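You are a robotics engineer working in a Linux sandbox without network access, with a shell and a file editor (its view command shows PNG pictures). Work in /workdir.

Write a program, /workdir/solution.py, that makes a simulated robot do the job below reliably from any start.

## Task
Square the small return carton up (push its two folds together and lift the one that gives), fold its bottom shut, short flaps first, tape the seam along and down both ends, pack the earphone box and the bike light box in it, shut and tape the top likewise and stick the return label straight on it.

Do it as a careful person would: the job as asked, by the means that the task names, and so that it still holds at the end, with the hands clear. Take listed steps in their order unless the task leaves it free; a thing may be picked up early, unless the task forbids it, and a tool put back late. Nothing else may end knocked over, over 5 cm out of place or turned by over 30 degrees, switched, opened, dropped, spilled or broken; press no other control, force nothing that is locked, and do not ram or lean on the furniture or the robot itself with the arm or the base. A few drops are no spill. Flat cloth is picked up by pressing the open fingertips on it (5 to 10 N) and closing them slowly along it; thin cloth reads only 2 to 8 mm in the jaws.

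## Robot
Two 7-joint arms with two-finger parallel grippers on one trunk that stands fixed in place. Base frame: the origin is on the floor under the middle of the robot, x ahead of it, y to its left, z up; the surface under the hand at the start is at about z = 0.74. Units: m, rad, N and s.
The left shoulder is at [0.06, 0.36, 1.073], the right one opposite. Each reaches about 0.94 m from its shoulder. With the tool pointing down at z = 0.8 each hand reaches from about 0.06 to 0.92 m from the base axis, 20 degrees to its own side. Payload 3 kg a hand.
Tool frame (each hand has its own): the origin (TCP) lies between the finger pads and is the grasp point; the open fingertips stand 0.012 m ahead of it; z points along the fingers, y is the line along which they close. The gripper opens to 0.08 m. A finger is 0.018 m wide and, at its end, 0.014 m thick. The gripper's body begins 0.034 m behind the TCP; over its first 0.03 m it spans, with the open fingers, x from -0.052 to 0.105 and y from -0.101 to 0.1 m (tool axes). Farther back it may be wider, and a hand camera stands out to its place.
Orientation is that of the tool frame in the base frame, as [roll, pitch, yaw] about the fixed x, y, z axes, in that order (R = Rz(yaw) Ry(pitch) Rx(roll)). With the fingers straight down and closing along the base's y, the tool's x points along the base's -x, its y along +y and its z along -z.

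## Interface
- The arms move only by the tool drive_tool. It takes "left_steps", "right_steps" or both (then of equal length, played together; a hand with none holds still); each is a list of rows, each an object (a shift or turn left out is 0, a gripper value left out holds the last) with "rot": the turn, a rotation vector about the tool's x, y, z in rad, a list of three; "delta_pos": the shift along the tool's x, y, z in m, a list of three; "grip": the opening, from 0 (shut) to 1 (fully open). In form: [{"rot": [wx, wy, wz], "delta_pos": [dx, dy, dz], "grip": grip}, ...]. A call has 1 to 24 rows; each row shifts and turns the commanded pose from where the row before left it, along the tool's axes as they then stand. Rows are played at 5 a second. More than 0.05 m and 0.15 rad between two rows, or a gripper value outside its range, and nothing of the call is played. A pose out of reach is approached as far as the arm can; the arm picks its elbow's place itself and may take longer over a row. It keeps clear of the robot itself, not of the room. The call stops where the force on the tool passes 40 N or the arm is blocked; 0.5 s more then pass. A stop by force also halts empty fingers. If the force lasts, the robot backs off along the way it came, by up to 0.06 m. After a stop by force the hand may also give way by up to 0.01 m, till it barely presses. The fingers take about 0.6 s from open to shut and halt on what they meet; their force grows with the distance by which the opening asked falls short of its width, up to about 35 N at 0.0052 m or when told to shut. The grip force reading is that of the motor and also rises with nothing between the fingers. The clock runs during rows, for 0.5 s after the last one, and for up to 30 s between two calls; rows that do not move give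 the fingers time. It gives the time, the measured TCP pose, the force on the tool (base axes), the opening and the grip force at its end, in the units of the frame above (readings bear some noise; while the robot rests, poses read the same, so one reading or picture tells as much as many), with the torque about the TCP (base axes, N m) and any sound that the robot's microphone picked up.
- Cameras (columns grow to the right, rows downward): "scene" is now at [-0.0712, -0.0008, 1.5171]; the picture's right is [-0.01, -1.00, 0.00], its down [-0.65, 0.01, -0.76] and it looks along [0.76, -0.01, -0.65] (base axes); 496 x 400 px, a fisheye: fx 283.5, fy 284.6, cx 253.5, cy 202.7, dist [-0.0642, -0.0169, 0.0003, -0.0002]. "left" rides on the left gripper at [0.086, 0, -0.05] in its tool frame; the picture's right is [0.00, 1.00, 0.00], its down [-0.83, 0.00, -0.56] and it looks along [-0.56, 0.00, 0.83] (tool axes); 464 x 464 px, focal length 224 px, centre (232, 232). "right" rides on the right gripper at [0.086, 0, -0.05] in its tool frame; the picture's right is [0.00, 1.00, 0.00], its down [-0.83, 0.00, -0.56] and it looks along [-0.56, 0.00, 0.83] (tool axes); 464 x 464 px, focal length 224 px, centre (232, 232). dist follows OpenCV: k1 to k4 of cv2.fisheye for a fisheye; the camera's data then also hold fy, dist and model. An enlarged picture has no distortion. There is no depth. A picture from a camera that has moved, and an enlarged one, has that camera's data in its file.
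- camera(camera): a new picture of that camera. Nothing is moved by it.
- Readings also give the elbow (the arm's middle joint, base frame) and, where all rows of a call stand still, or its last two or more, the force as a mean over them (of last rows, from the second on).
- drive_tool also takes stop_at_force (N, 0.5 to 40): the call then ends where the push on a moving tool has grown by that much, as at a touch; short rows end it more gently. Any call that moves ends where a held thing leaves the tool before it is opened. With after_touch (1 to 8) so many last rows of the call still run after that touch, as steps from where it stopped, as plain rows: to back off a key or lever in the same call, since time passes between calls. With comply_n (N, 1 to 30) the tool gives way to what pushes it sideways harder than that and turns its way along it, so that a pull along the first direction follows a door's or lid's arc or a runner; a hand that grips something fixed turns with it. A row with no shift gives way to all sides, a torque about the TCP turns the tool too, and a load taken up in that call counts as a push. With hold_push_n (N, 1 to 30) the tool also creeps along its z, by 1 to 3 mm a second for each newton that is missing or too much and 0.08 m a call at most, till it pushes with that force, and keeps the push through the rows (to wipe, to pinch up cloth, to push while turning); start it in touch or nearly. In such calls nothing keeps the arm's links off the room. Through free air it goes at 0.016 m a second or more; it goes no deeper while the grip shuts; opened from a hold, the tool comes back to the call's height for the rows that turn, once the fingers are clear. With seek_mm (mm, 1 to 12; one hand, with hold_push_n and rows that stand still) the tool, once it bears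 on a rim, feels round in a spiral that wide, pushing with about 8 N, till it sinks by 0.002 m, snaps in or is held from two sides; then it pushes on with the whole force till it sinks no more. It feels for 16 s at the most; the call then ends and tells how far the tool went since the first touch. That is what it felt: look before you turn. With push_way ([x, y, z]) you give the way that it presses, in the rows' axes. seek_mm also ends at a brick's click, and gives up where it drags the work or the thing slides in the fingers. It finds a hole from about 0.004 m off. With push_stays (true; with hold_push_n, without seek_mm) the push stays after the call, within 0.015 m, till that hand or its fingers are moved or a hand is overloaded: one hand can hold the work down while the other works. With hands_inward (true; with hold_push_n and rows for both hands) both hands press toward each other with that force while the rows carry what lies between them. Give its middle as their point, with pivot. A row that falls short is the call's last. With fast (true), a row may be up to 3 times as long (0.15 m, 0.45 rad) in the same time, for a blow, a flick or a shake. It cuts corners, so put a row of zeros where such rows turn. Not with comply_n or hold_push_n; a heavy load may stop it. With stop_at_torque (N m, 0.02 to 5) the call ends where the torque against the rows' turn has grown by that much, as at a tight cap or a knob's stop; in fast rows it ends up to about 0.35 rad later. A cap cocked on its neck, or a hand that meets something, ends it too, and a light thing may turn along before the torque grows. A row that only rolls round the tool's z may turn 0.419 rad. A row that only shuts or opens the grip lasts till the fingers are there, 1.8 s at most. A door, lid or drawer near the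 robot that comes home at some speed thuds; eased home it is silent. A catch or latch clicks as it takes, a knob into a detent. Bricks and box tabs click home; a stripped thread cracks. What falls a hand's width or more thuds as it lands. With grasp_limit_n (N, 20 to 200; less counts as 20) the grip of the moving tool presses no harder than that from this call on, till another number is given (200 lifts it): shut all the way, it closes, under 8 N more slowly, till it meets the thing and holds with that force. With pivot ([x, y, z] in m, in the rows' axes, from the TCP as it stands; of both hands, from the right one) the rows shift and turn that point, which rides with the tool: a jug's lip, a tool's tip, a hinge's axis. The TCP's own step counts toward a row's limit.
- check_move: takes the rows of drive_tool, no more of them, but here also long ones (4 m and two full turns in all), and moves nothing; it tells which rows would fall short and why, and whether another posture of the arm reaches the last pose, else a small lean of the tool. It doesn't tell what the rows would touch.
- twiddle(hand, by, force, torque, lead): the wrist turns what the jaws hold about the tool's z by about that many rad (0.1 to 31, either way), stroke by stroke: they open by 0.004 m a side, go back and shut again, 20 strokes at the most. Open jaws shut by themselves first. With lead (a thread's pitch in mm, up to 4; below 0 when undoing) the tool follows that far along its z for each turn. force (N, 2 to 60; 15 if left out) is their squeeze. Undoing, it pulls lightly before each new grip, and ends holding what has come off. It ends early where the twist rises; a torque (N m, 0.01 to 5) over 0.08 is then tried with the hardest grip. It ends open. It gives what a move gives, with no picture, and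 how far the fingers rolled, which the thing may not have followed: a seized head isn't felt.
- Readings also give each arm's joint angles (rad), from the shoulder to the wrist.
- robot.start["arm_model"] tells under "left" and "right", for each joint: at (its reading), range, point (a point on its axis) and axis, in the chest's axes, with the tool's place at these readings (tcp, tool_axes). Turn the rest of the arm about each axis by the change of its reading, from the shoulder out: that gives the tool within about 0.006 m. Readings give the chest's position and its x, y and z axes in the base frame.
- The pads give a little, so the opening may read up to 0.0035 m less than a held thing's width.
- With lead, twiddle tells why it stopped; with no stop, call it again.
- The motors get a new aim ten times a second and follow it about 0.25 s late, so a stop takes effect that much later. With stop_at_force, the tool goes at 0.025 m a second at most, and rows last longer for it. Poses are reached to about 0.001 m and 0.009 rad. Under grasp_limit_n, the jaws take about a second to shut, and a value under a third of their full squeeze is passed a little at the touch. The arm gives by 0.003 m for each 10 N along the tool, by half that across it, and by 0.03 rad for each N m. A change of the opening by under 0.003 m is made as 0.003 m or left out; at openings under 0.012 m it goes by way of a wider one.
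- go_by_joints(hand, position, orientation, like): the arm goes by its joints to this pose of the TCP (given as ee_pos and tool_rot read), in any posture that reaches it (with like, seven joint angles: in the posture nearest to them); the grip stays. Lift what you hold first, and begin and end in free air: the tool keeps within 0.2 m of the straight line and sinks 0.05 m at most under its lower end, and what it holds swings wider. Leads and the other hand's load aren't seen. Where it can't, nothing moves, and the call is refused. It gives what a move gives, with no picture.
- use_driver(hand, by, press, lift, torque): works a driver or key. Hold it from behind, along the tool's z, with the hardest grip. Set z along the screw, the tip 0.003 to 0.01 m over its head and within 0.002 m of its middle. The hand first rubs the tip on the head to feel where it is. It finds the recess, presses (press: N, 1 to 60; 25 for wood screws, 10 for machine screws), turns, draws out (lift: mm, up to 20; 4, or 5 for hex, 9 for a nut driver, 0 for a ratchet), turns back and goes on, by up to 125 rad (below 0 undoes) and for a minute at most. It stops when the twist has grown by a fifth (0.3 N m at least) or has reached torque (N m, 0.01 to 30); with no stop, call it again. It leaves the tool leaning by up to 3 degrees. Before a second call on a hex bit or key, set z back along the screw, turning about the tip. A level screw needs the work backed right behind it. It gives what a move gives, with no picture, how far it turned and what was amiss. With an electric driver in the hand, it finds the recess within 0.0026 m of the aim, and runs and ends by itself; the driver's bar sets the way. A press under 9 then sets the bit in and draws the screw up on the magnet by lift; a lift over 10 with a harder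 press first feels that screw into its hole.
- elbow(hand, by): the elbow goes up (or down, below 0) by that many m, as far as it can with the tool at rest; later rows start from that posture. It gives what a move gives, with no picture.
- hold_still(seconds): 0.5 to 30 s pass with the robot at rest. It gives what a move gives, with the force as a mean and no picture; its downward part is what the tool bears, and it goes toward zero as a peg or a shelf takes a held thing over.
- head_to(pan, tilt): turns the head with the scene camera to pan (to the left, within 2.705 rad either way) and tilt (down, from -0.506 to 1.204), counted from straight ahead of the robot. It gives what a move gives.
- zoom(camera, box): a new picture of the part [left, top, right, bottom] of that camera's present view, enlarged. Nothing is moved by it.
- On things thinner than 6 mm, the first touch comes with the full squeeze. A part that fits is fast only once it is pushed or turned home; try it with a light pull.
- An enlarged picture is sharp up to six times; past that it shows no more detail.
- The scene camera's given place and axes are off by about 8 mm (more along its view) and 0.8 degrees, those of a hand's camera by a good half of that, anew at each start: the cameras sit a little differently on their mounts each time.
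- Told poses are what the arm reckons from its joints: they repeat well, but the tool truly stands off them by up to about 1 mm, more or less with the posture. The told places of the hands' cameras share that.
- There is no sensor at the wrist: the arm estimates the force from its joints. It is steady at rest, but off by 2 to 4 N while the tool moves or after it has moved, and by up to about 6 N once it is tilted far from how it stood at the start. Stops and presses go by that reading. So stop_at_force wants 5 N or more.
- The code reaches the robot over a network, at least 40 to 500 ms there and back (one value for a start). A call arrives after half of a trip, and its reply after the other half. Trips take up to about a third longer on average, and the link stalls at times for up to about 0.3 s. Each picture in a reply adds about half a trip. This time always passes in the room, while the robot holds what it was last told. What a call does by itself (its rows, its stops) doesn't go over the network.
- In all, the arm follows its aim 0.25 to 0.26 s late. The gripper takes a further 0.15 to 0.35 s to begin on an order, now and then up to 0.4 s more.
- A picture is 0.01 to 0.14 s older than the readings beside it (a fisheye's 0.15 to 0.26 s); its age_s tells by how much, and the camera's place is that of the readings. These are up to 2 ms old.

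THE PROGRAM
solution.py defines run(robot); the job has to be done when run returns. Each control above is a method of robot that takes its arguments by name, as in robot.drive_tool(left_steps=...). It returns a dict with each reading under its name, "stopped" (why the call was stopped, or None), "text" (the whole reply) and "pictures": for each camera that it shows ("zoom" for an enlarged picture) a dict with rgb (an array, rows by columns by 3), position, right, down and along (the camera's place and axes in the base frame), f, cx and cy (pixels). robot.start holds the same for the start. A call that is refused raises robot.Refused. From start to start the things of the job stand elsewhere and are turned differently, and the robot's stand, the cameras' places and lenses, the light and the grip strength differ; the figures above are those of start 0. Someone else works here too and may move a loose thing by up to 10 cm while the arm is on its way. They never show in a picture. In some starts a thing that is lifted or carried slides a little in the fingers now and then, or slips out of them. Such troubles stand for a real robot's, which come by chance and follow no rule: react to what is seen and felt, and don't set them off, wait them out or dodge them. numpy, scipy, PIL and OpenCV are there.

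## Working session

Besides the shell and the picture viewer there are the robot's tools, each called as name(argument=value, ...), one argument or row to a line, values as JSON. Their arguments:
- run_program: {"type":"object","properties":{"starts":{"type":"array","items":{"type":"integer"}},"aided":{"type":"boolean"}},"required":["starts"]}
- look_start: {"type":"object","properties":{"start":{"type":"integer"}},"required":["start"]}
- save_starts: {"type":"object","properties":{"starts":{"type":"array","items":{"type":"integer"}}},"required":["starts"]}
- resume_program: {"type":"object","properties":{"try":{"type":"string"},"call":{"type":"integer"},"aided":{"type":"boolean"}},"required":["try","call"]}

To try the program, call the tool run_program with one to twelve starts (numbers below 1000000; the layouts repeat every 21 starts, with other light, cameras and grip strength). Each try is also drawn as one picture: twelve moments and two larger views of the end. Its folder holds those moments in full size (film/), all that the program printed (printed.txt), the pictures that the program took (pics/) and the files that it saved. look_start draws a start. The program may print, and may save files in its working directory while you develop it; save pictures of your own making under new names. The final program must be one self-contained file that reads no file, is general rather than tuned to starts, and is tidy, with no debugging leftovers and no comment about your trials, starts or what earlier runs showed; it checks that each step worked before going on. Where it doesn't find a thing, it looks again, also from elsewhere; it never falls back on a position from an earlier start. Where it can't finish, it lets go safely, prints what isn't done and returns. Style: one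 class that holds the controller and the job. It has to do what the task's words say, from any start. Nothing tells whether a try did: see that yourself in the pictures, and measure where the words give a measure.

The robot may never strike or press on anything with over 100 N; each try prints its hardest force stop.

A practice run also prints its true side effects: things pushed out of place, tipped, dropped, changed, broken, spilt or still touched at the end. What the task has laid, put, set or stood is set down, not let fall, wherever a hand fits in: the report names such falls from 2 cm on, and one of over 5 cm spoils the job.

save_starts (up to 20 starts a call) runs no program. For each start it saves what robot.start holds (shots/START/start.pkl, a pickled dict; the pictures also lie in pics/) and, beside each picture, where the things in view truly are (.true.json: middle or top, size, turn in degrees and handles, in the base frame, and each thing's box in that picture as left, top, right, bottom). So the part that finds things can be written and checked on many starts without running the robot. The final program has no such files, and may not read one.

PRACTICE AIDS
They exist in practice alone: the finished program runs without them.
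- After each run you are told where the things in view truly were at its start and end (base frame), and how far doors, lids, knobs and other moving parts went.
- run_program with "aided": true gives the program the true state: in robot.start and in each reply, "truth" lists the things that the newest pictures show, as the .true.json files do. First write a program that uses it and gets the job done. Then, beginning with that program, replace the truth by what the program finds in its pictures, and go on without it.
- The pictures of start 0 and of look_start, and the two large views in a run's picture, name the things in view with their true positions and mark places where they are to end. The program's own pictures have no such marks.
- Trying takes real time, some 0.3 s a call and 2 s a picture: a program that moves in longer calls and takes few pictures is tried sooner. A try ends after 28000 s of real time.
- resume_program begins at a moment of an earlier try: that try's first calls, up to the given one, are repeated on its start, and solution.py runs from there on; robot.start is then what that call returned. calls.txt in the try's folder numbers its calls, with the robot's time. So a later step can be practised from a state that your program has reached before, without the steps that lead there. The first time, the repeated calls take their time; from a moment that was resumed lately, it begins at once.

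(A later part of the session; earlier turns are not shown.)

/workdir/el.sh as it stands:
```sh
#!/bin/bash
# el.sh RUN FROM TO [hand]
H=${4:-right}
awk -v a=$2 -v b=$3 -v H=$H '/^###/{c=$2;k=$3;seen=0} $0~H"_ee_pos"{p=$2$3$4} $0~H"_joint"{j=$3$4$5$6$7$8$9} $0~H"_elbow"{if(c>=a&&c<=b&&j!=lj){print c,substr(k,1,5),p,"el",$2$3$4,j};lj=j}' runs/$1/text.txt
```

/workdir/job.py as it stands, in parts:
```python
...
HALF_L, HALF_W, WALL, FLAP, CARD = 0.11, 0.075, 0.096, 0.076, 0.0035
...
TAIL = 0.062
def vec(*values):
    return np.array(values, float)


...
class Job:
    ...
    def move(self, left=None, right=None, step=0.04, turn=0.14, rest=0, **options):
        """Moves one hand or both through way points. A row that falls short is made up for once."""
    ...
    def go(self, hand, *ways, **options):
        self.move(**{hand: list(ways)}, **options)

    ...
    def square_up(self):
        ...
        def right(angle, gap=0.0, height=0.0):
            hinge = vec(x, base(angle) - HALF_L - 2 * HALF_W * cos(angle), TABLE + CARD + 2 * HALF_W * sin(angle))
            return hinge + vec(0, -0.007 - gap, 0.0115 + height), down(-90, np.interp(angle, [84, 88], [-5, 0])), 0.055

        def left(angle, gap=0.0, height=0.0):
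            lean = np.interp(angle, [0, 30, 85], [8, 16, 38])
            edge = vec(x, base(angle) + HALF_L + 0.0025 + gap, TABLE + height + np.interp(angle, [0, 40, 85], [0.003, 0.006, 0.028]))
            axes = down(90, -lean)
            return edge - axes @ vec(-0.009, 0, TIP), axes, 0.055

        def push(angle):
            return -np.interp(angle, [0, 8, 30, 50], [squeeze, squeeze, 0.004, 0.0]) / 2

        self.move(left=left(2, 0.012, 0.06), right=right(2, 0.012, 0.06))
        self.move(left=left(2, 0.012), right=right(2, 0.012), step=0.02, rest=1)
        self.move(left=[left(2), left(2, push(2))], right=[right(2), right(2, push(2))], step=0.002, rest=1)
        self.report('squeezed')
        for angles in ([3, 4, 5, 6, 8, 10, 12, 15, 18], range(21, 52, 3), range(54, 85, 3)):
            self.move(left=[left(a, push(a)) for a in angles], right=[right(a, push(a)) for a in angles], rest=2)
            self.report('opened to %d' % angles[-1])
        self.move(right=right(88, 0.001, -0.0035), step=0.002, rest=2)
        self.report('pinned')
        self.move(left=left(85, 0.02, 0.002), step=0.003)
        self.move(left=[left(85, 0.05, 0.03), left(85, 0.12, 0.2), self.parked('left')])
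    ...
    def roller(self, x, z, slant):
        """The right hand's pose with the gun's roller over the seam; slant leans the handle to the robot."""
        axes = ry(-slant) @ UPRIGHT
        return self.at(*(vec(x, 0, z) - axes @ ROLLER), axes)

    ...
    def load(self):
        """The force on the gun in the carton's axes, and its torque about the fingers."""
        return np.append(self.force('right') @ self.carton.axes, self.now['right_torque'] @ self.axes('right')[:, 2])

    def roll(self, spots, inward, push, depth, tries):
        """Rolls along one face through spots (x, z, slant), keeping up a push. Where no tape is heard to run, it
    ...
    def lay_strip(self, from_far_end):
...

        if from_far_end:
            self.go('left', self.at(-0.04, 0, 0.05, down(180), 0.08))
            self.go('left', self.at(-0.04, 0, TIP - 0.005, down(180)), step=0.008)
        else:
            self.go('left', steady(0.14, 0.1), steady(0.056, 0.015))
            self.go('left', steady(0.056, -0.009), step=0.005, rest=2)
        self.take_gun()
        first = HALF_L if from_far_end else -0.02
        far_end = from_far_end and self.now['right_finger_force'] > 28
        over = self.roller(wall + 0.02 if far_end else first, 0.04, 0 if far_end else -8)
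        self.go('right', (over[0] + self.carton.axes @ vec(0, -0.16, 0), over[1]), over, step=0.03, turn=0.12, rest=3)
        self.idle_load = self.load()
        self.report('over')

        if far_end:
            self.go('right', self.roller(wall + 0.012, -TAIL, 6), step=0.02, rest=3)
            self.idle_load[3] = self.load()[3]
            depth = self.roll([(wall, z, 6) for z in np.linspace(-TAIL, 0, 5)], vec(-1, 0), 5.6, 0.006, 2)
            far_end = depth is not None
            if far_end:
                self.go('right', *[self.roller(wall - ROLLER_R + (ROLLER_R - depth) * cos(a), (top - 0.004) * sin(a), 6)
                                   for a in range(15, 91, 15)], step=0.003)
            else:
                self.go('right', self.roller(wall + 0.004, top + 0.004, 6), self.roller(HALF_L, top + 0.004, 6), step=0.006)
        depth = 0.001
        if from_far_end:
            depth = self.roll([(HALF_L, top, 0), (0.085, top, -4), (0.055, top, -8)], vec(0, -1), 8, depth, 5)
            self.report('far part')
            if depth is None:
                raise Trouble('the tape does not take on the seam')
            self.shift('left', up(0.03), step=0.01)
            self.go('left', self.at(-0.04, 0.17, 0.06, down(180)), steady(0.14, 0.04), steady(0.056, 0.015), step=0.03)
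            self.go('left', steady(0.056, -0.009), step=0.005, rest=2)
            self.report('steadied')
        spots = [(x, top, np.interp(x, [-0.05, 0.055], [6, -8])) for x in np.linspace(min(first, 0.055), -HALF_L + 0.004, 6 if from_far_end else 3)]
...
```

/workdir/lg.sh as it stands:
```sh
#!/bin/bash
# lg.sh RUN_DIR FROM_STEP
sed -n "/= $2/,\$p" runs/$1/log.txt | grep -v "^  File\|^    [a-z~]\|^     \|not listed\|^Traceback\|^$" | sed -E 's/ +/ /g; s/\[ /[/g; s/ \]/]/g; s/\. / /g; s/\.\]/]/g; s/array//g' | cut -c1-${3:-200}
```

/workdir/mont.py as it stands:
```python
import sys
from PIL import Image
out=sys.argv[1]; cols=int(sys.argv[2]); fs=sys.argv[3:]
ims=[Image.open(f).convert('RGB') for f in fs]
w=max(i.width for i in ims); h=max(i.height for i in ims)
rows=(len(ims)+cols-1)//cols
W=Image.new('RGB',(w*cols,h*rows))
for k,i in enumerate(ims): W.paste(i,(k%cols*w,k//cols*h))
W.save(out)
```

```bash
cd /workdir; ./lg.sh 056_start3 prepare | tail -12; ./lg.sh 056_start4 prepare | tail -8; grep -A14 "^### 5[012] " runs/056_start3/text.txt | cut -c1-220 | head -60
```

```text
===== prepare call 9 clock 5.1
[26 #21] staged earphone box: l e[0 0 0] F[0 1 0] w80.0 r e[0.1 -0.2 0] F[1 -0 -0] w80.0 | in[0.653, 0.105, 0.818][([0.63, 0.445, 0.757], 0.0, 0), ([0.892, 0.083, 0.76], -93.0, 0)]
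 !! 25 left hand out of reach, approached as far as the arm can: row 7 (row 7: the arm is stretched; short by 0.004 m and 0.0 rad)
[52 #34] staged bike light box: l e[0 0 0] F[-1 0 1] w80.0 r e[-0.2 -0.2 0.1] F[1 0 1] w80.0 | in[0.653, 0.105, 0.818][([0.63, 0.445, 0.757], 0.0, 0), ([0.759, 0.447, 0.76], 1.0, 0)]
flat [0.695 0.03 0] -0.0
[59 #44] pressing: l e[-0.6 1.8 4.9] F[-4 3 12] w0.0 r e[0.5 0 7.7] F[-3 -2 14] w0.0 | in[0.653, 0.105, 0.818]
elbow -0.38 [([0.02, 0.61, 0.27, 1.94, -0.27, 0.64, -1.11]), ([0.42, 0.68, 0.04, 1.76, -0.04, 0.7 , -1.09])]
===== square call 48 clock 63.8
flat [0.6569 0.058 0] -0.5729386976834859
 !! 51 stopped in row 4 (left hand): the force on the tool passed its limit at 40 N (the readings are from after the stop); the commanded pose is now the measured one
<run_path>.Trouble: stopped in row 4 (left hand): the force on the tool passed its limit at 40 N (the readings are from after the stop); the commanded pose is now the measured one
[67 #51] failed: l e[0 0 0] F[-1 1 1] w54.6 r e[0 0 0] F[2 2 1] w55.0 | in[0.615, 0.133, 0.818]
flat [0.6827 0.1458 0] 21.695109460796886
[48 #36] pressing: l e[-0.4 0.2 4.6] F[-3 2 10] w0.0 r e[1.4 0.6 7.3] F[-2 -4 10] w0.0 | in[0.616, 0.2, 0.818]
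elbow -0.3851 [([0 , 0.53, 0.07, 2.04, -0.06, 0.57, -1.46]), ([0.56, 0.88, 0.07, 1.38, -0.08, 0.87, -0.91])]
===== square call 40 clock 54.2
flat [0.6589 0.187 0] -0.5729386976834859
 !! 43 stopped in row 4 (left hand): the force on the tool passed its limit at 40 N (the readings are from after the stop); the commanded pose is now the measured one
<run_path>.Trouble: stopped in row 4 (left hand): the force on the tool passed its limit at 40 N (the readings are from after the stop); the commanded pose is now the measured one
[57 #43] failed: l e[0 0 0] F[1 0 1] w55.4 r e[0 0 0] F[3 -2 -2] w55.4 | in[0.618, 0.262, 0.818]
### 50 drive_tool {'left_steps': 3, 'right_steps': 3} 
 clock: 65.7
left_ee_pos: [0.6562, 0.2694, 0.8127]
left_tool_rot: [-3.141, 0.143, 1.569]
left_ft_force: [-0.1, 0.2, 0.7]
left_torque: [0.01, -0.09, 0.12]
left_grip_width: 0.0546
left_finger_force: 0.0
left_joint angles: [-0.25, 0.595, 0.377, 2.021, -0.126, 0.552, -1.401]
left_elbow: [0.301, 0.3901, 1.2921]
right_ee_pos: [0.6562, -0.1462, 0.8208]
right_tool_rot: [-3.138, 0.089, -1.569]
right_ft_force: [0.8, 1.3, 0.8]
right_torque: [-0.06, 0.05, -0.02]
right_grip_width: 0.055
--
### 51 drive_tool {'left_steps': 4, 'right_steps': 4} 
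 clock: 67.2
left_ee_pos: [0.6562, 0.2694, 0.7534]
left_tool_rot: [-3.141, 0.143, 1.569]
left_ft_force: [-0.7, 0.7, 1.4]
left_torque: [-0.05, -0.2, 0.01]
left_grip_width: 0.0546
left_finger_force: 0.0
left_joint angles: [-0.211, 0.728, 0.328, 1.981, -0.168, 0.459, -1.386]
left_elbow: [0.3279, 0.3901, 1.2571]
right_ee_pos: [0.6557, -0.1456, 0.76]
right_tool_rot: [3.138, 0.088, -1.569]
right_ft_force: [1.5, 1.7, 1.1]
right_torque: [-0.1, 0.17, -0.05]
right_grip_width: 0.055
--
### 52 camera {'camera': 'scene'} 
 taken
```

```bash
cd /workdir && ./lg.sh 056_start13 prepare 230
```

```text
===== prepare call 8 clock 4.6
[27 #19] staged earphone box: l e[0.1 -0.3 0.1] F[0 0 -1] w80.1 r e[0.1 0 -0.2] F[0 1 -2] w80.1 | in[0.644, 0.176, 0.818][([0.63, 0.445, 0.757], 0.0, 0), ([0.847, 0.348, 0.76], 47.0, 0)]
[48 #31] staged bike light box: l e[0.2 -1.9 -0.7] F[0 0 -0] w79.9 r e[0.2 0.2 -0.3] F[-1 2 1] w80.1 | in[0.644, 0.176, 0.818][([0.63, 0.445, 0.757], 0.0, 0), ([0.759, 0.446, 0.76], 0.0, 0)]
flat [0.6791 0.0974 0] -5.142764557884242
[55 #41] pressing: l e[0.9 -0 4.8] F[-3 2 7] w0.0 r e[0.5 0.6 7.4] F[-8 -4 14] w0.0 | in[0.644, 0.175, 0.819]
elbow -0.3669 [([0.1 , 0.56, 0.12, 1.98, -0.12, 0.6 , -1.26]), ([0.36, 0.74, 0.18, 1.66, -0.18, 0.75, -0.96])]
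===== square call 45 clock 60.2
flat [0.656 0.1 0] -0.0
[66 #49] squeezed: l e[0.5 8.4 0.7] F[1 18 -0] w55.0 r e[1 -8.4 -1] F[-1 -15 1] w54.8 | in[0.614, 0.178, 0.819]
[69 #51] opened to 18: l e[0.4 5 -0.3] F[-2 12 -2] w55.0 r e[1.2 -5.9 0.3] F[-2 -12 3] w54.8 | lw=18.2 in[0.614, 0.177, 0.819]
[73 #53] opened to 51: l e[0 -0.2 0.3] F[1 4 -1] w55.0 r e[0.2 -1.5 -0.1] F[-1 -2 1] w54.8 | lw=52.7 in[0.614, 0.141, 0.823]
[76 #55] opened to 84: l e[0.3 -1.1 -0] F[0 2 -1] w55.0 r e[-0.4 -0.6 -0.5] F[-1 -1 3] w54.8 | lw=90.7 in[0.613, 0.103, 0.831]
[79 #57] pinned: l e[0.2 -0.9 -0] F[-0 2 -1] w55.0 r e[0 0.2 4] F[-2 -2 9] w54.8 | lw=94.3 in[0.614, 0.103, 0.831]
[85 #60] alone: l e[-0.7 -1.8 -0.3] F[-1 -2 0] w55.0 r e[0.2 0.2 3.9] F[1 -1 7] w54.8 | lw=87.1 in[0.614, 0.113, 0.818]
[89 #62] overbent: l e[-0.2 -1.9 -0.3] F[-0 -0 1] w55.0 r e[-0.4 -0.5 3.1] F[-2 -1 9] w54.8 | lw=135 in[0.613, 0.107, 0.818]
[115 #67] squared: l e[-0.2 -2.1 -0.6] F[-1 1 -1] w55.0 r e[-0.5 -0.1 0.3] F[-1 1 -0] w54.8 | lw=92.6 in[0.613, 0.102, 0.818]
elbow -0.293 [([-0.94, -0.62, 0.87, 2.2 , 0.46, 1.4 , -0.26]), ([0.3 , 0.4 , 0.25, 1.68, -0.11, 1.07, -0.99])]
===== stand call 69 clock 116.6
tube [0.656, 0.109, 0.895] [-1.0, 0.0, 0.0] 87.4 [0.656 0.11 0]
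[126 #75] pinched: l e[-0.1 -1.9 -0.6] F[-2 0 0] w55.0 r e[-0.4 -0.8 0] F[-3 1 -1] w3.3 | lw=92.6 in[0.613, 0.102, 0.819]
[136 #78] carried: l e[-0.1 -1.9 -0.6] F[-0 -2 1] w55.0 r e[0 -0.6 0.5] F[-1 0 -1] w3.3 | lw=87.1 in[0.647, -0.003, 0.923]
elbow -0.4102 [([-0.93, -0.62, 0.86, 2.2 , 0.46, 1.4 , -0.26]), ([0.31, -0.37, -0.16, 2.22, -0.06, 1.28, 0.19])]
===== short1 call 85 clock 147.2
carton [0.644 -0.0015 0] -18.1 moved [4.3 -0.2]
[154 #89] trued: l e[0.9 -1.4 -0.6] F[0 -0 1] w3.3 r e[-0.6 0.1 -0.9] F[-0 1 -1] w3.3 | lw=91.3 | d[-0.4 0.1] 0.0 in[0.642, -0.001, 0.906]
[158 #92] beside: l e[0.9 -1 -1.3] F[-1 1 0] w12.3 r e[-0.3 -0.1 0.2] F[-2 1 1] w12.3 | lw=91.2 | d[-0.1 0.2] 0.0 in[0.642, -0.001, 0.906]
[162 #94] short flaps pushed: l e[-0.5 -1.7 -1.1] F[-8 0 0] w78.8 r e[1 -1.7 -0.1] F[6 1 2] w78.3 | lb=42 lw=91.1 rb=49 | d[-2.9 -0.4] 0.0 in[0.64, 0.0, 0.906]
[165 #96] short flaps level: l e[2.7 -1 2.3] F[3 -1 10] w80.1 r e[-4 0.7 3.8] F[-5 -1 8] w80.1 | lb=89 lw=91 rb=89.5 | d[-2.4 0.8] 0.0 in[0.641, 0.001, 0.906]
[167 #98] short flaps in: l e[2.4 -1.6 2.2] F[-1 -1 8] w79.6 r e[-2.1 0.8 4.9] F[-2 1 9] w79.9 | lb=120.7 lw=91 rb=118.3 | d[-2.4 0.8] 0.0 in[0.641, 0.001, 0.906]
[175 #100] short flaps held: l e[2.2 -1.3 1.6] F[-1 -1 7] w79.6 r e[-2.5 1 4.3] F[-2 1 8] w79.6 | lb=122.5 lw=91 rb=119.6 | d[-2.4 0.8] 0.0 in[0.641, 0.001, 0.906]
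[178 #103] short flaps free: l e[0.6 -1.4 -0.8] F[1 -1 0] w79.6 r e[-1.2 -0.2 -1.3] F[-2 2 0] w79.6 | lb=72.9 lw=90.8 rb=71.1 | d[-2.2 0.3] 0.0 in[0.641, 0.0, 0.906]
elbow -0.3821 [([-0.09, -0.37, 0.2 , 2.22, 0.08, 1.28, 0.07]), ([0.3 , -0.36, -0.15, 2.22, -0.05, 1.28, 0.18])]
===== long1 call 107 clock 184.3
carton [0.642 -0.0005 0] -18.1 moved [-2.2 0.3]
[196 #113] holding: l e[0.3 2 -1.2] F[-1 1 3] w79.6 r e[0.9 -0.2 0.2] F[-3 1 -0] w3.3 | lb=89.8 lw=90.6 rb=89.7 | d[0 -0] 0.0 in[0.641, 0.0, 0.906]
[200 #115] rolled: l e[0.4 2.2 -1] F[-1 -0 2] w79.6 r e[-0.1 -0.4 0.6] F[-1 -1 0] w3.3 | bb=42.6 lb=90.1 lw=90.3 rb=90.1 | d[-0.1 0.6] 0.0 in[0.641, 0.001, 0.907]
[211 #121] swept: l e[1 0.3 3.8] F[-1 -1 10] w79.9 r e[0.5 -0.1 -0.3] F[-0 -2 0] w3.3 | bb=64 fb=57.5 lb=88.2 lw=90.3 rb=87.8 | d[0.3 -0.1] -0.5 in[0.642, 0.0, 0.906]
[216 #125] straddled: l e[1.8 -0.7 7.8] F[0 -0 17] w78.3 r e[-0 -0.7 -0.1] F[-0 0 -0] w12.3 | bb=86.1 fb=86 lb=89.5 lw=89.6 rb=89.5 | d[-1 -0.3] -0.5 in[0.641, 0.0, 0.906]
elbow -0.3759 [([0.18, 0.54, 0.44, 1.63, -0.26, 1.03, 0.4]), ([0.19, -0.22, -0.06, 2.38, -0.02, 0.99, 0.14])]
===== tape1 call 131 clock 226.5
carton [0.6408 0.0008 0] -18.6 moved [-1.6 0.8]
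[240 #138] gun: l e[1.8 -0.2 6.1] F[-2 -1 15] w78.3 r e[0.5 0.4 1] F[-1 -1 0] w22.0 T[-0.06 -0.04 0.08] | bb=90 fb=90 lb=89.7 lw=89.8 rb=89.7 | d[-0.1 -0.5] 0.0 in[0.641, 0.0, 0.906]
[250 #143] raised: l e[1.8 -0.2 6.1] F[-2 -1 16] w78.5 r e[-0.7 0.3 1.3] F[-2 1 -5] w22.0 T[0 0.18 0.37] | bb=90 fb=90 lb=89.7 lw=89.8 rb=89.7 | d[0.2 -0.5] 0.0 in[0.641, 0.0, 0.906]
[254 #145] over: l e[1.8 -0.2 6.1] F[-2 -1 15] w78.5 r e[-0 0.4 2] F[-1 2 -5] w22.0 T[-0.03 0.1 0.09] | bb=90 fb=90 lb=89.7 lw=89.8 rb=89.7 | d[0.2 -0.5] 0.0 in[0.641, 0.0, 0.906]
[258 #148] press 0.0060 2.7: l e[1.8 -0.2 6] F[-2 -1 16] w78.5 r e[0.9 -0.1 1.7] F[3 2 -5] w22.0 T[0.12 0.28 -0.43]
[260 #149] press 0.0099 4.2: l e[1.8 -0.2 6] F[-2 -1 16] w78.5 r e[1.3 -0.4 2.2] F[4 2 -5] w22.0 T[0.01 0.32 -0.71]
[261 #150] press 0.0118 4.6: l e[1.8 -0.2 6] F[-2 -1 16] w78.5 r e[2 -0.2 2.4] F[4 1 -5] w22.2 T[0.09 0.21 -0.79]
[263 #151] roll [0.124 -0.046 6] 0.0132 4.5 heard: rip: l e[1.8 -0.2 6] F[-2 -1 16] w78.5 r e[2.2 0.1 2] F[4 2 -5] w22.2 T[0.08 -0.04 -0.77]
[266 #152] roll [0.124 -0.031 6] 0.0141 4.2 heard: rip: l e[1.8 -0.2 6] F[-2 -1 16] w78.5 r e[2.7 -0.6 1.7] F[4 2 -5] w22.2 T[-0.24 0.06 -0.72]
[268 #153] roll [0.124 -0.016 6] 0.0153 4.7 heard: rip: l e[1.8 -0.2 6] F[-2 -1 16] w78.5 r e[2 -1.3 1.9] F[3 3 -6] w22.4 T[-0.28 0.03 -0.8]
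[270 #154] roll [0.124 0 6] 0.0161 4.8 : l e[1.8 -0.2 6] F[-2 -1 16] w78.5 r e[1.5 -0.5 3.4] F[3 1 -3] w22.4 T[-0.27 -0 -0.82]
[275 #157] roll [0.124 0 6] 0.0181 4.8 : l e[1.8 -0.2 6] F[-2 -1 16] w78.5 r e[1.9 0.1 4.3] F[5 1 -3] w22.7 T[0.08 0 -0.82]
[280 #159] press 0.0010 0.5: l e[1.8 -0.2 6.1] F[-2 -1 16] w78.5 r e[-0.5 1.2 3.4] F[-2 3 -4] w22.0 T[0.02 -0.2 0.09]
[281 #160] press 0.0040 4.6: l e[1.8 -0.2 5.9] F[-2 -1 15] w78.5 r e[0.3 0.5 4.2] F[1 3 -0] w22.0 T[-0.03 -0.05 -0.16]
[283 #161] press 0.0054 2.8: l e[1.8 -0.2 5.9] F[-2 -1 15] w78.5 r e[1.2 -0 3.3] F[3 3 -2] w22.0 T[0.13 0.19 -0.43]
[284 #162] press 0.0074 5.2: l e[1.8 -0.2 5.9] F[-2 -1 15] w78.5 r e[1 -0.1 4.8] F[4 3 1] w22.0 T[0.12 0.17 -0.47]
[286 #163] press 0.0086 8.0: l e[1.8 -0.2 5.9] F[-2 -1 15] w78.5 r e[1 -0 5.9] F[3 2 3] w22.0 T[-0.04 0.1 -0.44]
[287 #164] roll [0.085 0.014 -4] 0.0086 15.3 : l e[1.8 -0.2 5.9] F[-1 -1 15] w78.5 r e[2.7 -0.2 8.5] F[5 2 11] w24.0 T[-0.1 0.09 -1]
[292 #167] roll [0.085 0.014 -4] 0.0106 13.7 : l e[1.7 -0.3 5.9] F[-2 -1 15] w78.5 r e[2 -0.1 10.8] F[7 2 9] w23.8 T[0.1 0.4 -1.06]
[298 #170] roll [0.085 0.014 -4] 0.0126 20.1 : l e[1.8 -0.4 5.9] F[-1 -2 15] w78.5 r e[2.4 0.4 12.8] F[5 3 16] w24.0 T[-0.02 -0 -1.04]
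[303 #173] roll [0.085 0.014 -4] 0.0146 -0.7 : l e[1.7 -0.4 5.9] F[-3 -2 15] w78.5 r e[2.4 -0.4 1.6] F[3 1 -5] w24.6 T[-0.02 0.25 -1.01]
[308 #176] roll [0.085 0.014 -4] 0.0166 -0.0 : l e[1.6 -0.3 5.9] F[-3 -2 15] w78.5 r e[1.8 -0.4 1.3] F[4 2 -5] w24.9 T[0.13 0.19 -1.11]
[308 #176] far part: l e[1.6 -0.3 5.9] F[-3 -2 15] w78.5 r e[1.8 -0.4 1.3] F[4 2 -5] w24.9 T[0.13 0.19 -1.11] | bb=90.3 fb=90.3 lb=90 lw=89.8 rb=90 | d[-0.3 -0.6] 0.0 in[0.641, 0.0, 0.906]
<run_path>.Trouble: the tape does not take on the seam
[308 #177] failed: l e[1.6 -0.3 5.9] F[-3 -2 15] w78.5 r e[1.8 -0.4 1.3] F[4 2 -5] w24.9 T[0.13 0.19 -1.11] | bb=90.3 fb=90.3 lb=90 lw=89.8 rb=90 | d[-0.3 -0.6] 0.0 in[0.641, 0.0, 0.906]
```

```bash
cd /workdir && ./el.sh 056_start3 18 51 left | cut -c1-150; grep -A22 "^### 33 " runs/056_start3/text.txt | cut -c1-250; grep -n "go_by" runs/056_start3/text.txt | cut -c1-250
```

```text
18 drive [0.6299,0.445,0.7672] el [0.3069,0.3901,1.285] [-0.106,0.609,-0.037,2.087,0.047,0.447,-1.754]
19 drive [0.6292,0.4448,0.8667] el [0.2529,0.384,1.3349] [-0.106,0.382,-0.04,2.129,0.023,0.632,-1.738]
20 drive [0.4996,0.2996,1.1595] el [0.021,0.344,1.3971] [-0.058,-0.374,0.168,2.231,0.065,1.278,0.082]
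21 go_by [0.4998,0.2995,1.1599] el [0.0218,0.3441,1.3971] [-0.058,-0.372,0.168,2.227,0.066,1.279,0.077]
24 drive [0.8499,0.1,0.8713] el [0.365,0.3089,1.179] [0.08,0.997,0.326,1.251,-0.469,0.492,-2.655]
25 drive [0.8894,0.0869,0.7748] el [0.3629,0.2621,1.0001] [0.229,1.555,0.323,0.44,-0.38,0.712,-2.827]
26 drive [0.8905,0.087,0.7744] el [0.3631,0.2632,0.9989] [0.23,1.557,0.319,0.442,-0.38,0.703,-2.826]
27 drive [0.8898,0.0865,0.7944] el [0.374,0.273,1.0491] [0.201,1.398,0.279,0.682,-0.365,0.625,-2.786]
28 drive [0.8725,0.0934,0.8244] el [0.3761,0.29,1.1188] [0.148,1.182,0.272,1.016,-0.396,0.52,-2.723]
29 drive [0.7596,0.4434,0.8219] el [0.345,0.309,1.224] [0.29,0.853,-0.4,1.562,-0.215,0.787,-1.396]
30 drive [0.7595,0.4443,0.7732] el [0.3591,0.3091,1.1948] [0.271,0.949,-0.382,1.524,-0.213,0.733,-1.368]
32 drive [0.7595,0.4438,0.8725] el [0.3299,0.3079,1.2491] [0.312,0.764,-0.426,1.58,-0.213,0.853,-1.428]
33 drive [0.4994,0.2985,1.1589] el [0.032,0.4128,1.3939] [0.571,-0.4,-0.372,2.231,-0.148,1.285,0.274]
34 go_by [0.5002,0.2997,1.1602] el [0.0221,0.3411,1.3971] [-0.091,-0.372,0.195,2.224,0.077,1.283,0.073]
42 drive [0.6941,0.1563,0.8775] el [0.3052,0.3231,1.286] [0.054,0.611,0.291,1.738,-0.229,0.831,-1.122]
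43 drive [0.6941,0.1562,0.7729] el [0.3411,0.3152,1.233] [0.089,0.81,0.241,1.698,-0.286,0.674,-1.089]
44 drive [0.6944,0.1568,0.7619] el [0.3449,0.315,1.2259] [0.091,0.833,0.236,1.693,-0.291,0.649,-1.087]
46 drive [0.6566,0.1832,0.7618] el [0.329,0.3279,1.255] [0.049,0.731,0.234,1.897,-0.304,0.541,-1.086]
47 drive [0.6536,0.1849,0.8167] el [0.3048,0.333,1.2869] [0.017,0.607,0.274,1.937,-0.269,0.635,-1.11]
50 drive [0.6562,0.2694,0.8127] el [0.301,0.3901,1.2921] [-0.25,0.595,0.377,2.021,-0.126,0.552,-1.401]
51 drive [0.6562,0.2694,0.7534] el [0.3279,0.3901,1.2571] [-0.211,0.728,0.328,1.981,-0.168,0.459,-1.386]
### 33 drive_tool {'left_steps': 16} 
 clock: 49.6
left_ee_pos: [0.4994, 0.2985, 1.1589]
left_tool_rot: [-3.142, 0.005, -3.135]
left_ft_force: [0.8, 0.8, 0.8]
left_torque: [0.04, 0.05, 0.04]
left_grip_width: 0.08
left_finger_force: 0.1
left_joint angles: [0.571, -0.4, -0.372, 2.231, -0.148, 1.285, 0.274]
left_elbow: [0.032, 0.4128, 1.3939]
right_ee_pos: [0.5004, -0.3002, 1.1599]
right_tool_rot: [3.139, -0.002, 3.14]
right_ft_force: [0.2, 1.0, 1.0]
right_torque: [0.02, 0.16, 0.04]
right_grip_width: 0.08
right_finger_force: 0.1
right_joint angles: [0.279, -0.367, -0.126, 2.224, -0.045, 1.283, 0.176]
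right_elbow: [0.0272, -0.38, 1.3972]
left joints allow a turn about the tool's z of: [4.712, -1.92]
chest position: [0.0005, -0.0003, 1.0731]
chest axes: [[1.0, 0.0, -0.0004], [0.0, 1.0, 0.0001], [0.0004, -0.0001, 1.0]]
head pan, tilt: [0.031, 0.67]
### 34 go_by_joints {'hand': 'left', 'position': [0.5, 0.3, 1.16], 'orientation': [3.141592653589793, -1.74532925198978e-05, 3.141592653589793], 'like': [-0.13, -0.36, 0.0, 2.25, 0.0, 1.27, -0.13]} 
24:### 2 go_by_joints {'hand': 'right', 'position': [0.5, -0.3, 1.16], 'orientation': [3.141592653589793, -1.74532925198978e-05, 3.141592653589793], 'like': [0.33, -0.37, -0.17, 2.25, -0.06, 1.27, 0.18]} 
306:### 21 go_by_joints {'hand': 'left', 'position': [0.5, 0.3, 1.16], 'orientation': [3.141592653589793, -1.74532925198978e-05, 3.141592653589793], 'like': [-0.13, -0.36, 0.0, 2.25, 0.0, 1.27, -0.13]} 
556:### 34 go_by_joints {'hand': 'left', 'position': [0.5, 0.3, 1.16], 'orientation': [3.141592653589793, -1.74532925198978e-05, 3.141592653589793], 'like': [-0.13, -0.36, 0.0, 2.25, 0.0, 1.27, -0.13]} 
```

```bash
cd /workdir && grep -A5 "^### 34 " runs/056_start3/text.txt | cut -c1-150; grep -A5 "^### 35 " runs/056_start3/text.txt | cut -c1-150;  awk '/^###/{c=$2} /left_ee_pos|left_tool_rot/{if(c>=34) print c,$0}' runs/056_start3/text.txt; grep -B1 -A24 "^### 34 " runs/056_start3/text.txt | tail -8 | cut -c1-250
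```

```text
### 34 go_by_joints {'hand': 'left', 'position': [0.5, 0.3, 1.16], 'orientation': [3.141592653589793, -1.74532925198978e-05, 3.141592653589793], 'like
 clock: 51.5
left_ee_pos: [0.5002, 0.2997, 1.1602]
left_tool_rot: [-3.138, 0.002, -3.14]
left_ft_force: [-1.1, 0.3, 0.8]
left_torque: [-0.08, -0.11, 0.09]
### 35 camera {'camera': 'scene'} 
 taken
### 36 camera {'camera': 'scene'} 
 taken
### 37 camera {'camera': 'left'} 
 taken
34 left_ee_pos: [0.5002, 0.2997, 1.1602]
34 left_tool_rot: [-3.138, 0.002, -3.14]
42 left_ee_pos: [0.6941, 0.1563, 0.8775]
42 left_tool_rot: [-3.138, -0.004, 1.567]
43 left_ee_pos: [0.6941, 0.1562, 0.7729]
43 left_tool_rot: [-3.136, -0.005, 1.569]
44 left_ee_pos: [0.6944, 0.1568, 0.7619]
44 left_tool_rot: [3.14, 0.0, 1.569]
46 left_ee_pos: [0.6566, 0.1832, 0.7618]
46 left_tool_rot: [3.135, 0.002, 1.569]
47 left_ee_pos: [0.6536, 0.1849, 0.8167]
47 left_tool_rot: [-3.14, -0.004, 1.569]
48 left_ee_pos: [0.6538, 0.1848, 0.8171]
48 left_tool_rot: [-3.14, -0.004, 1.569]
50 left_ee_pos: [0.6562, 0.2694, 0.8127]
50 left_tool_rot: [-3.141, 0.143, 1.569]
51 left_ee_pos: [0.6562, 0.2694, 0.7534]
51 left_tool_rot: [-3.141, 0.143, 1.569]
right_elbow: [0.0272, -0.38, 1.3972]
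chest position: [0.0001, -0.0002, 1.0731]
chest axes: [[1.0, 0.0, 0.0], [0.0, 1.0, 0.0], [0.0, 0.0, 1.0]]
head pan, tilt: [0.031, 0.67]
### 35 camera {'camera': 'scene'} 
 taken
### 36 camera {'camera': 'scene'} 
 taken
```

View /workdir/runs/056_start13/film.png

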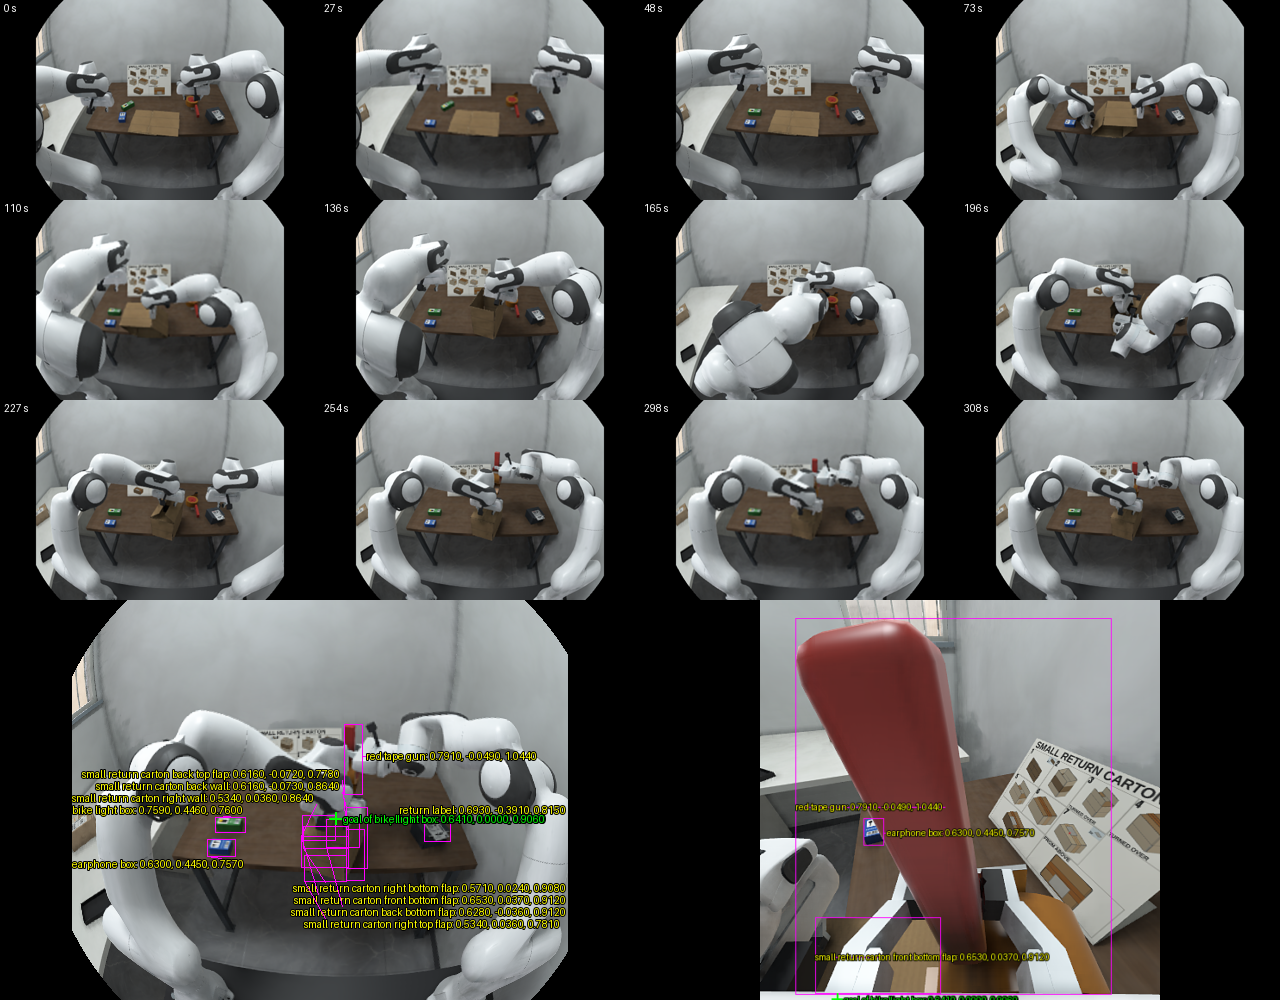

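```bash
cd /workdir && grep "right_finger_force" runs/056_start13/text.txt | tail -2; ls runs/056_start13 runs/056_start13/film; ./lg.sh 055_start4 tape1 | cut -c1-60,100-200 | head -50
```

```text
right_finger_force: 31.2
right_finger_force: 31.0
runs/056_start13:
after_long1.pkl
after_prepare.pkl
after_short1.pkl
after_square.pkl
after_stand.pkl
after_survey.pkl
calls.txt
film
film.png
log.txt
pics
printed.txt
solution.py
text.txt

runs/056_start13/film:
00_0s.png
01_27s.png
02_48s.png
03_73s.png
04_110s.png
05_136s.png
06_165s.png
07_196s.png
08_227s.png
09_254s.png
10_298s.png
11_308s.png
===== tape1 call 125 clock 212.6
carton [0.6328 0.0765 0] -17.5 moved [-1.2 -1.4]
[223 #132] gun: l e[2 -2.1 6.7] F[-1 0 16] w78.0 r e[-0.4 2.08] | bb=90.3 fb=90.3 lb=90 lw=87.8 rb=90 | d[-0.3 -0.8] 0.0 in[0.635, 0.075, 0.906]
[232 #136] raised: l e[2.1 -1.7 6.7] F[-3 -1 17] w78.0 r e[-.19 -0.03] | bb=90.3 fb=90.3 lb=90 lw=87.8 rb=90 | d[-0.5 -0.1] 0.0 in[0.635, 0.076, 0.906]
[235 #138] over: l e[2 -1.8 6.7] F[-2 -0 17] w78.0 r e[-2.6 .06] | bb=90.3 fb=90.3 lb=90 lw=87.8 rb=90 | d[-0.4 -0.2] 0.0 in[0.635, 0.075, 0.906]
[238 #140] press 0.0030 8.2: l e[2.1 -2.1 6.7] F[-1 -0 16] w0.18 0.3 0.32]
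[240 #141] roll [0.085 0.014 -4] 0.0030 9.9 heard: rip: l e[6 1.4 4.7] F[3 -2 6] w22.1 T[0.14 0.04 0.17]
[242 #142] roll [0.055 0.014 -8] 0.0025 9.7 heard: rip: l e[1.7 4.1] F[1 -1 6] w22.1 T[-0.04 0.09 0.44]
[242 #142] far part: l e[2.1 -2 6.7] F[-2 -1 16] w78.0 r e[-09 0.44] | bb=90.3 fb=90.3 lb=90 lw=87.8 rb=90 | d[-0.3 -0.8] 0.0 in[0.635, 0.075, 0.906]
[249 #146] steadied: l e[1.2 -1.7 6.2] F[-4 -3 20] w80.1 r e0.2] | bb=90.3 fb=90.3 lb=90 lw=87.8 rb=90 | d[0.7 0.4] 0.0 in[0.636, 0.076, 0.906]
[251 #148] press 0.0021 7.9: l e[1.2 -1.7 6.2] F[-4 -3 20] w0.07 0.01 0.24]
[254 #149] roll [0.023 0.014 -3.707] 0.0021 8.7 heard: rip, 1 r e[-1.4 1.3 3.5] F[1 -3 5] w22.1 T[-0 0.15 0.32]
[257 #150] roll [-0.009 0.014 0.587] 0.0019 8.2 heard: rip: [-1.7 1.3 3.3] F[2 -2 4] w22.1 T[0.07 0.2 0.16]
[260 #151] roll [-0.042 0.014 4.88] 0.0019 10.8 heard: rip, 1 r e[-1.5 1 3.5] F[2 -5 7] w22.1 T[0.07 0.21 -0.05]
[263 #152] roll [-0.074 0.014 6] 0.0012 8.4 heard: rip: l e[9 0.6 2.9] F[2 -3 5] w22.1 T[0.08 0.19 -0.08]
[265 #153] roll [-0.106 0.014 6] 0.0011 9.2 heard: rip: l e[7 0.4 2.9] F[2 -2 5] w22.1 T[0.2 -0.01 -0.05]
[265 #153] top: l e[1.2 -1.2 6.2] F[-4 -2 20] w80.1 r e[-2.70.05] | bb=90.3 fb=90.3 lb=90 lw=87.8 rb=90 | d[0.5 0.8] 0.0 in[0.636, 0.076, 0.906]
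[286 #158] round: l e[1.4 -1.1 6.2] F[-4 -2 20] w80.1 r e[-10.02 0.18] | bb=90.3 fb=90.3 lb=90 lw=87.8 rb=90 | d[0.9 0.9] 0.0 in[0.636, 0.076, 0.906]
[287 #160] press 0.0008 5.7: l e[1.5 -1.1 6.2] F[-3 -2 20] w.1 T[0.14 -0.07 0.04]
[289 #161] roll [-0.124 -0.025 104] 0.0008 5.6 heard: rip: l.3 0.3 -1.2] F[-6 -3 -2] w22.1 T[0.2 0.09 -0.02]
[291 #162] roll [-0.124 -0.042 104] 0.0010 2.4 heard: rip: l.4 0.3 -1.6] F[-2 -2 -1] w22.1 T[0.07 0.37 0.02]
[293 #163] near end : l e[2 -1.1 6.3] F[-2 -2 19] w80.1 r e[ -0.05 -0.05] | bb=90.3 fb=90.3 lb=90 lw=87.8 rb=90 | d[1.7 0.3] 0.7 in[0.637, 0.076, 0.906]
[295 #165] cut 70 : l e[3.7 -0.1 5.9] F[3 -1 20] w80.1 r e[- 0.02 0.26]
[297 #166] cut 55 : l e[3.7 -0.1 5.9] F[3 -1 20] w80.1 r e[-.12 0.15]
[298 #167] cut 50 : l e[3.7 -0.1 5.9] F[3 -1 20] w80.1 r e[-0.15 0.24]
[299 #168] cut 45 : l e[3.7 -0.1 5.9] F[3 -1 20] w80.1 r e[-0.01 0.08]
[300 #169] cut 40 : l e[3.7 -0.1 5.9] F[3 -1 20] w80.1 r e[- -0.05 0.18]
[301 #170] cut 35 : l e[3.7 -0.1 5.9] F[4 -1 19] w80.1 r e[--0.03 0.38]
[302 #171] cut 30 : l e[3.6 -0.2 5.9] F[4 -1 19] w80.1 r e[-06 0.46]
[306 #173] away 0.17 : l e[3.6 -0.2 5.9] F[3 -1 20] w80.1 r 0.11 0.04 0.21]
[307 #174] away 0.19 : l e[3.6 -0.2 5.9] F[3 -1 20] w80.1 r .04 0.17 0.21]
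[309 #175] away 0.21 heard: snap: l e[3.6 -0.2 5.9] F[3 -1 2] w22.9 T[0.09 -0.09 0.16]
[327 #182] gun back: l e[1.8 0 -2.4] F[0 1 -0] w79.8 r e[-0.0.01] | bb=90.2 fb=90.3 lb=90 lw=87.9 | d[3.7 0.6] 1.8 in[0.639, 0.075, 0.906][([0.63, 0.52, 0.757], 
carton [0.6364 0.0762 0] -15.7 moved [3.6 0.8]
[349 #194] pushed round: l e[1.4 -0.5 -2.5] F[1 1 -1] w0.0 r.2 fb=90.3 lb=90 lw=87.9 rb=90 | d[53.1 0.1] 0.0 in[0.634, 0.074, 0.907]
carton [0.6344 0.0776 0] -105.7 moved [-0.9 -2.3]
[370 #204] pushed round: l e[-0.6 0.7 0] F[-0 1 -2] w0.0 r e2 fb=90.2 lb=89.9 lw=87.9 rb=89.9 in[0.629, 0.08, 0.906]
carton [0.6322 0.0789 0] -18.1 moved [-2.5 0.7]
[390 #216] gun: l e[-0.3 0.5 6.3] F[-4 -1 15] w80.1 r e[0.5 5 -0.24] | bb=90.2 fb=90.2 lb=89.9 lw=87.9 rb=89.9 | d[-0.5 0.2] 0.0 in[0.63, 0.08, 0.906]
[398 #220] raised: l e[-0.1 0.5 6.3] F[-5 -1 16] w80.1 r e[0.28 -0.01] | bb=90.2 fb=90.2 lb=89.9 lw=87.8 rb=89.9 | d[-0.4 0.2] 0.0 in[0.63, 0.08, 0.906]
[402 #222] over: l e[-0.1 0.6 6.3] F[-5 -1 16] w80.1 r e[-0.9 -0.24] | bb=90.2 fb=90.2 lb=89.9 lw=87.8 rb=89.9 | d[-0.5 0.5] 0.0 in[0.63, 0.08, 0.906]
[405 #224] press 0.0030 19.3: l e[-0.2 0.7 6.3] F[-4 -0 16] 1 T[0.08 -0.14 0.31]
[409 #225] roll [-0.063 0.014 6] 0.0030 18.6 heard: rip, rip0.1 r e[-0.4 0.9 6.7] F[3 -2 15] w22.1 T[0.24 0.06 -0.1]
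[412 #226] roll [-0.106 0.014 6] 0.0020 17.8 heard: rip: l e8 -0 5.5] F[3 -3 14] w22.1 T[0.3 -0.07 -0.15]
[412 #226] top: l e[-0.2 0.7 6.3] F[-4 -0 16] w80.1 r e[0.8 .15] | bb=90.3 fb=90.2 lb=90 lw=87.8 rb=90 | d[-0.5 0.5] 0.0 in[0.63, 0.08, 0.906]
[432 #231] round: l e[0 0.7 6.3] F[-4 -1 16] w80.1 r e[-1.3 0.15] | bb=90.3 fb=90.2 lb=90 lw=87.8 rb=90 | d[-0.2 0.6] 0.0 in[0.63, 0.08, 0.906]
[433 #233] press 0.0010 6.9: l e[1 0.8 6.3] F[-1 -1 15] w80. T[0.07 0.04 0.06]
[435 #234] roll [-0.124 -0.025 104] 0.0010 3.7 heard: rip: l3.5 -1.3 -2.7] F[-3 -3 -4] w22.1 T[-0.18 0.3 0.17]
[437 #235] roll [-0.124 -0.042 104] 0.0017 7.4 heard: rip: l4.1 -0.8 -2.2] F[-7 -2 -2] w22.1 T[0.02 0.18 -0.06]
[439 #236] near end : l e[1.3 0.7 6.4] F[-0 -2 15] w80.1 r e09 0.3 0.04] | bb=90.3 fb=90.1 lb=90 lw=87.9 rb=90 | d[3.2 -1] 1.8 in[0.633, 0.078, 0.906]
```

```bash
cd /workdir && python3 - <<'E'
s=open('job.py').read()
s=s.replace("np.interp(angle, [0, 40, 85], [0.003, 0.006, 0.028]))","np.interp(angle, [0, 40, 85], [0.0035, 0.006, 0.028]))")
s=s.replace("""        self.move(left=left(2, 0.012), right=right(2, 0.012), step=0.02, rest=1)
""","""        self.move(left=left(2, 0.012, 0.007), right=right(2, 0.012, 0.007), step=0.02, rest=1)
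        self.move(left=left(2, 0.012), right=right(2, 0.012), step=0.002)
""")
s=s.replace("for z in np.linspace(-TAIL, 0, 5)], vec(-1, 0), 5.6, 0.006, 2)","for z in np.linspace(-TAIL, -0.008, 4)], vec(-1, 0), 5.6, 0.008, 2)")
s=s.replace("""                                   for a in range(15, 91, 15)], step=0.003)
            else:
                self.go('right', self.roller(wall + 0.004, top + 0.004, 6), self.roller(HALF_L, top + 0.004, 6), step=0.006)
""","""                                   for a in range(0, 76, 15)], step=0.003)
            self.go('right', self.roller(wall - 0.006 * far_end + 0.004, top + 0.005, 6), self.roller(first, top + 0.005, 0), step=0.006)
""")
s=s.replace("first = HALF_L if from_far_end else -0.02","first = HALF_L - 0.007 if from_far_end else -0.02")
s=s.replace("self.roll([(HALF_L, top, 0), (0.085, top, -4), (0.055, top, -8)]","self.roll([(first, top, 0), (0.08, top, -4), (0.055, top, -8)]")
open('job.py','w').write(s)
E
python3 -c "
import json
for n in (3,4):
  d=json.load(open(f'shots/{n}/pics/000_scene.true.json'))
  L=d if isinstance(d,list) else [v for v in d.values() if isinstance(v,list)][0]
  for t in L:
    if 'label' in t['name'] or 'feed' in t['name']: print(t)
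"; cat runs/036_start3/printed.txt | cut -c1-200; cat runs/038_start3/printed.txt | cut -c1-200; python3 mont.py tmp/m.png 4 runs/036_start3/v0[1-8]*.png
```

```text
{'name': 'return label', 'centre': [0.738, -0.425, 0.815], 'size': [0.066, 0.1, 0.0], 'yaw': -90.0, 'tilt': 0, 'foot_top_z': [0.814, 0.816], 'box': [361, 209, 381, 226]}
{'name': 'label feeder', 'centre': [0.771, -0.425, 0.777], 'size': [0.12, 0.118, 0.075], 'yaw': -90.0, 'tilt': 0, 'foot_top_z': [0.74, 0.815], 'box': [349, 203, 384, 235]}
{'name': 'return label', 'centre': [0.718, -0.36, 0.815], 'size': [0.066, 0.1, 0.0], 'yaw': -64.0, 'tilt': 0, 'foot_top_z': [0.814, 0.816], 'box': [374, 147, 399, 168]}
{'name': 'label feeder', 'centre': [0.748, -0.346, 0.777], 'size': [0.12, 0.118, 0.075], 'yaw': -64.0, 'tilt': 0, 'foot_top_z': [0.74, 0.815], 'box': [358, 138, 399, 177]}
[6.0]  r [ 0.6654 -0.4236  0.855 ] F[-0.1 -0.3  1.8] w0.03 q[-0.52  0.55  0.48  2.33  0.38 -0.38  0.99]
   STOP 7.8 stopped in row 6 (right hand): the force on the tool passed its limit at 40 N (the readings are from after the stop); the commanded pose is now the measured one
pre [0.738, -0.425, 0.815] -90.0 0 [0.814, 0.816] [0.066, 0.1, 0.0] [ 0.7 -1.7  1.5] 0.03
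30 [0.739, -0.425, 0.822] -90.0 0 [0.815, 0.828] [0.066, 0.1, 0.0] [-1.9 -2.2 -0.6] 0.0304
52 [0.741, -0.425, 0.826] -90.0 0 [0.815, 0.837] [0.066, 0.1, 0.0] [ 1.8 -0.5 -1.4] 0.03
shut [0.728, -0.425, 0.841] -90.0 52 [0.815, 0.867] [0.066, 0.1, 0.0] [ 6.4 -0.6  7.9] 0.0004
pull1 [0.719, -0.424, 0.831] -90.0 8 [0.815, 0.846] [0.066, 0.1, 0.0] [-1.5  0.6  0.3] 0.0004
pull2 [0.674, -0.424, 0.846] -90.0 42 [0.815, 0.877] [0.066, 0.1, 0.0] [ 1.6 -1.7  1.3] 0.0004
up [0.643, -0.425, 0.925] -90.0 59 [0.883, 0.967] [0.066, 0.1, 0.0] [-1.3 -0.8  0.2] 0.0004
over [0.652, -0.051, 0.862] -90.0 58 [0.82, 0.904] [0.066, 0.1, 0.0] [-0.6 -1.6  1.3] 0.0004
[27.5]  r [ 0.6289 -0.052   0.8992] F[-0.6 -1.6  1.3] w0.0004 q[ 1.54  0.8  -0.92  2.09  1.13  0.1   1.41]
flat [0.7, -0.049, 0.766] -90.0 1 [0.752, 0.781] [1.8 1.1 8.7] [ 0.4  0.8 -0.2] [ 0.6604 -0.0499  0.776 ]
20 0.69 left hand would fall short: row 4 (row 4: the arm would meet the other arm; short by 0.015 m and 0.035 rad; no clear posture reaches the last pose fro
20 0.7 every row is in reach
30 0.69 every row is in reach
40 0.69 every row is in reach
pinned [0.699, -0.056, 0.765] -90.0 2 [0.75, 0.779] [-14.1 -23.9   0.6] [12.3 25.3 16.7] [ 0.6592 -0.0571  0.7731]
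    TEXT 47.9 ['right hand out of reach, approached as far as the arm can: row 1 (row 1: the arm would meet the other arm; short by 0.006 m and 0.0 rad)']
open [0.696, -0.056, 0.763] -90.0 2 [0.75, 0.776] [-13.1 -23.7  -0.2] [11.7 25.1 16.9] [ 0.659  -0.0572  0.7731]
0.004 [-0.0009 -0.0001 -0.0001] [ -7.3 -24.8  -3. ]
0.008 [-0.0027 -0.0008  0.0003] [ -1.5 -26.3  -7.1]
0.012 [-0.0046 -0.0012 -0.0004] [  3.4 -26.1  -8.6]
0.018 [-0.006  -0.0019 -0.0003] [  5.7 -26.   -9.7]
0.035 [-0.006  -0.0019 -0.0003] [  5.6 -26.   -9.7]
back [0.692, -0.058, 0.762] -91.0 2 [0.75, 0.774] [  5.6 -26.   -9.7] [-2.8 26.3 13.1] [ 0.653  -0.0591  0.7728]
    TEXT 57.4 ['right hand out of reach, approached as far as the arm can: row 1 (row 1: the arm would meet the other arm; short by 0.01 m and 0.0 rad)']
away [0.692, -0.058, 0.762] -91.0 2 [0.75, 0.774] [  5.5 -26.1  -9.7] [-2.7 26.2 13.1] [ 0.653  -0.0591  0.7728]
    TEXT 58.5 ['right hand out of reach, approached as far as the arm can: row 1 (row 1: the arm would meet the other arm; short by 0.028 m and 0.0 rad)']
{'name': 'return label', 'centre': [0.696, -0.057, 0.767], 'size': [0.066, 0.1, 0.0], 'yaw': -91.0, 'tilt': 2, 'foot_top_z': [0.753, 0.782], 'clock': 23}
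   STOP 60.8 stopped in row 2 (left hand): the force on the tool passed its limit at 67 N (the readings are from after the stop) (hand on the other arm); the commanded pose 
    TEXT 62.6 ['left hand out of reach, approached as far as the arm can: row 6 (row 6: the arm would meet the other arm; short by 0.005 m and 0.0 rad)']
press [0.689, -0.057, 0.753] -91.0 2 [0.753, 0.754] [-11.3 -12.5  -1.6] [11.9 12.8  4. ] [ 0.6556 -0.0544  0.7962]
   STOP 64.0 stopped in row 2 (right hand): the force on the tool passed its limit at 54 N (the readings are from after the stop) (hand on the other arm); the commanded pose
    TEXT 64.0 ['left hand out of reach, approached as far as the arm can: row 2 (row 2: the arm would meet the other arm; short by 0.006 m and 0.0 rad)']
after [0.689, -0.057, 0.753] -91.0 2 [0.753, 0.754] [-1.  -5.1  2.7] [0.3 2.7 1.4] [ 0.6548 -0.0491  0.8128]
```

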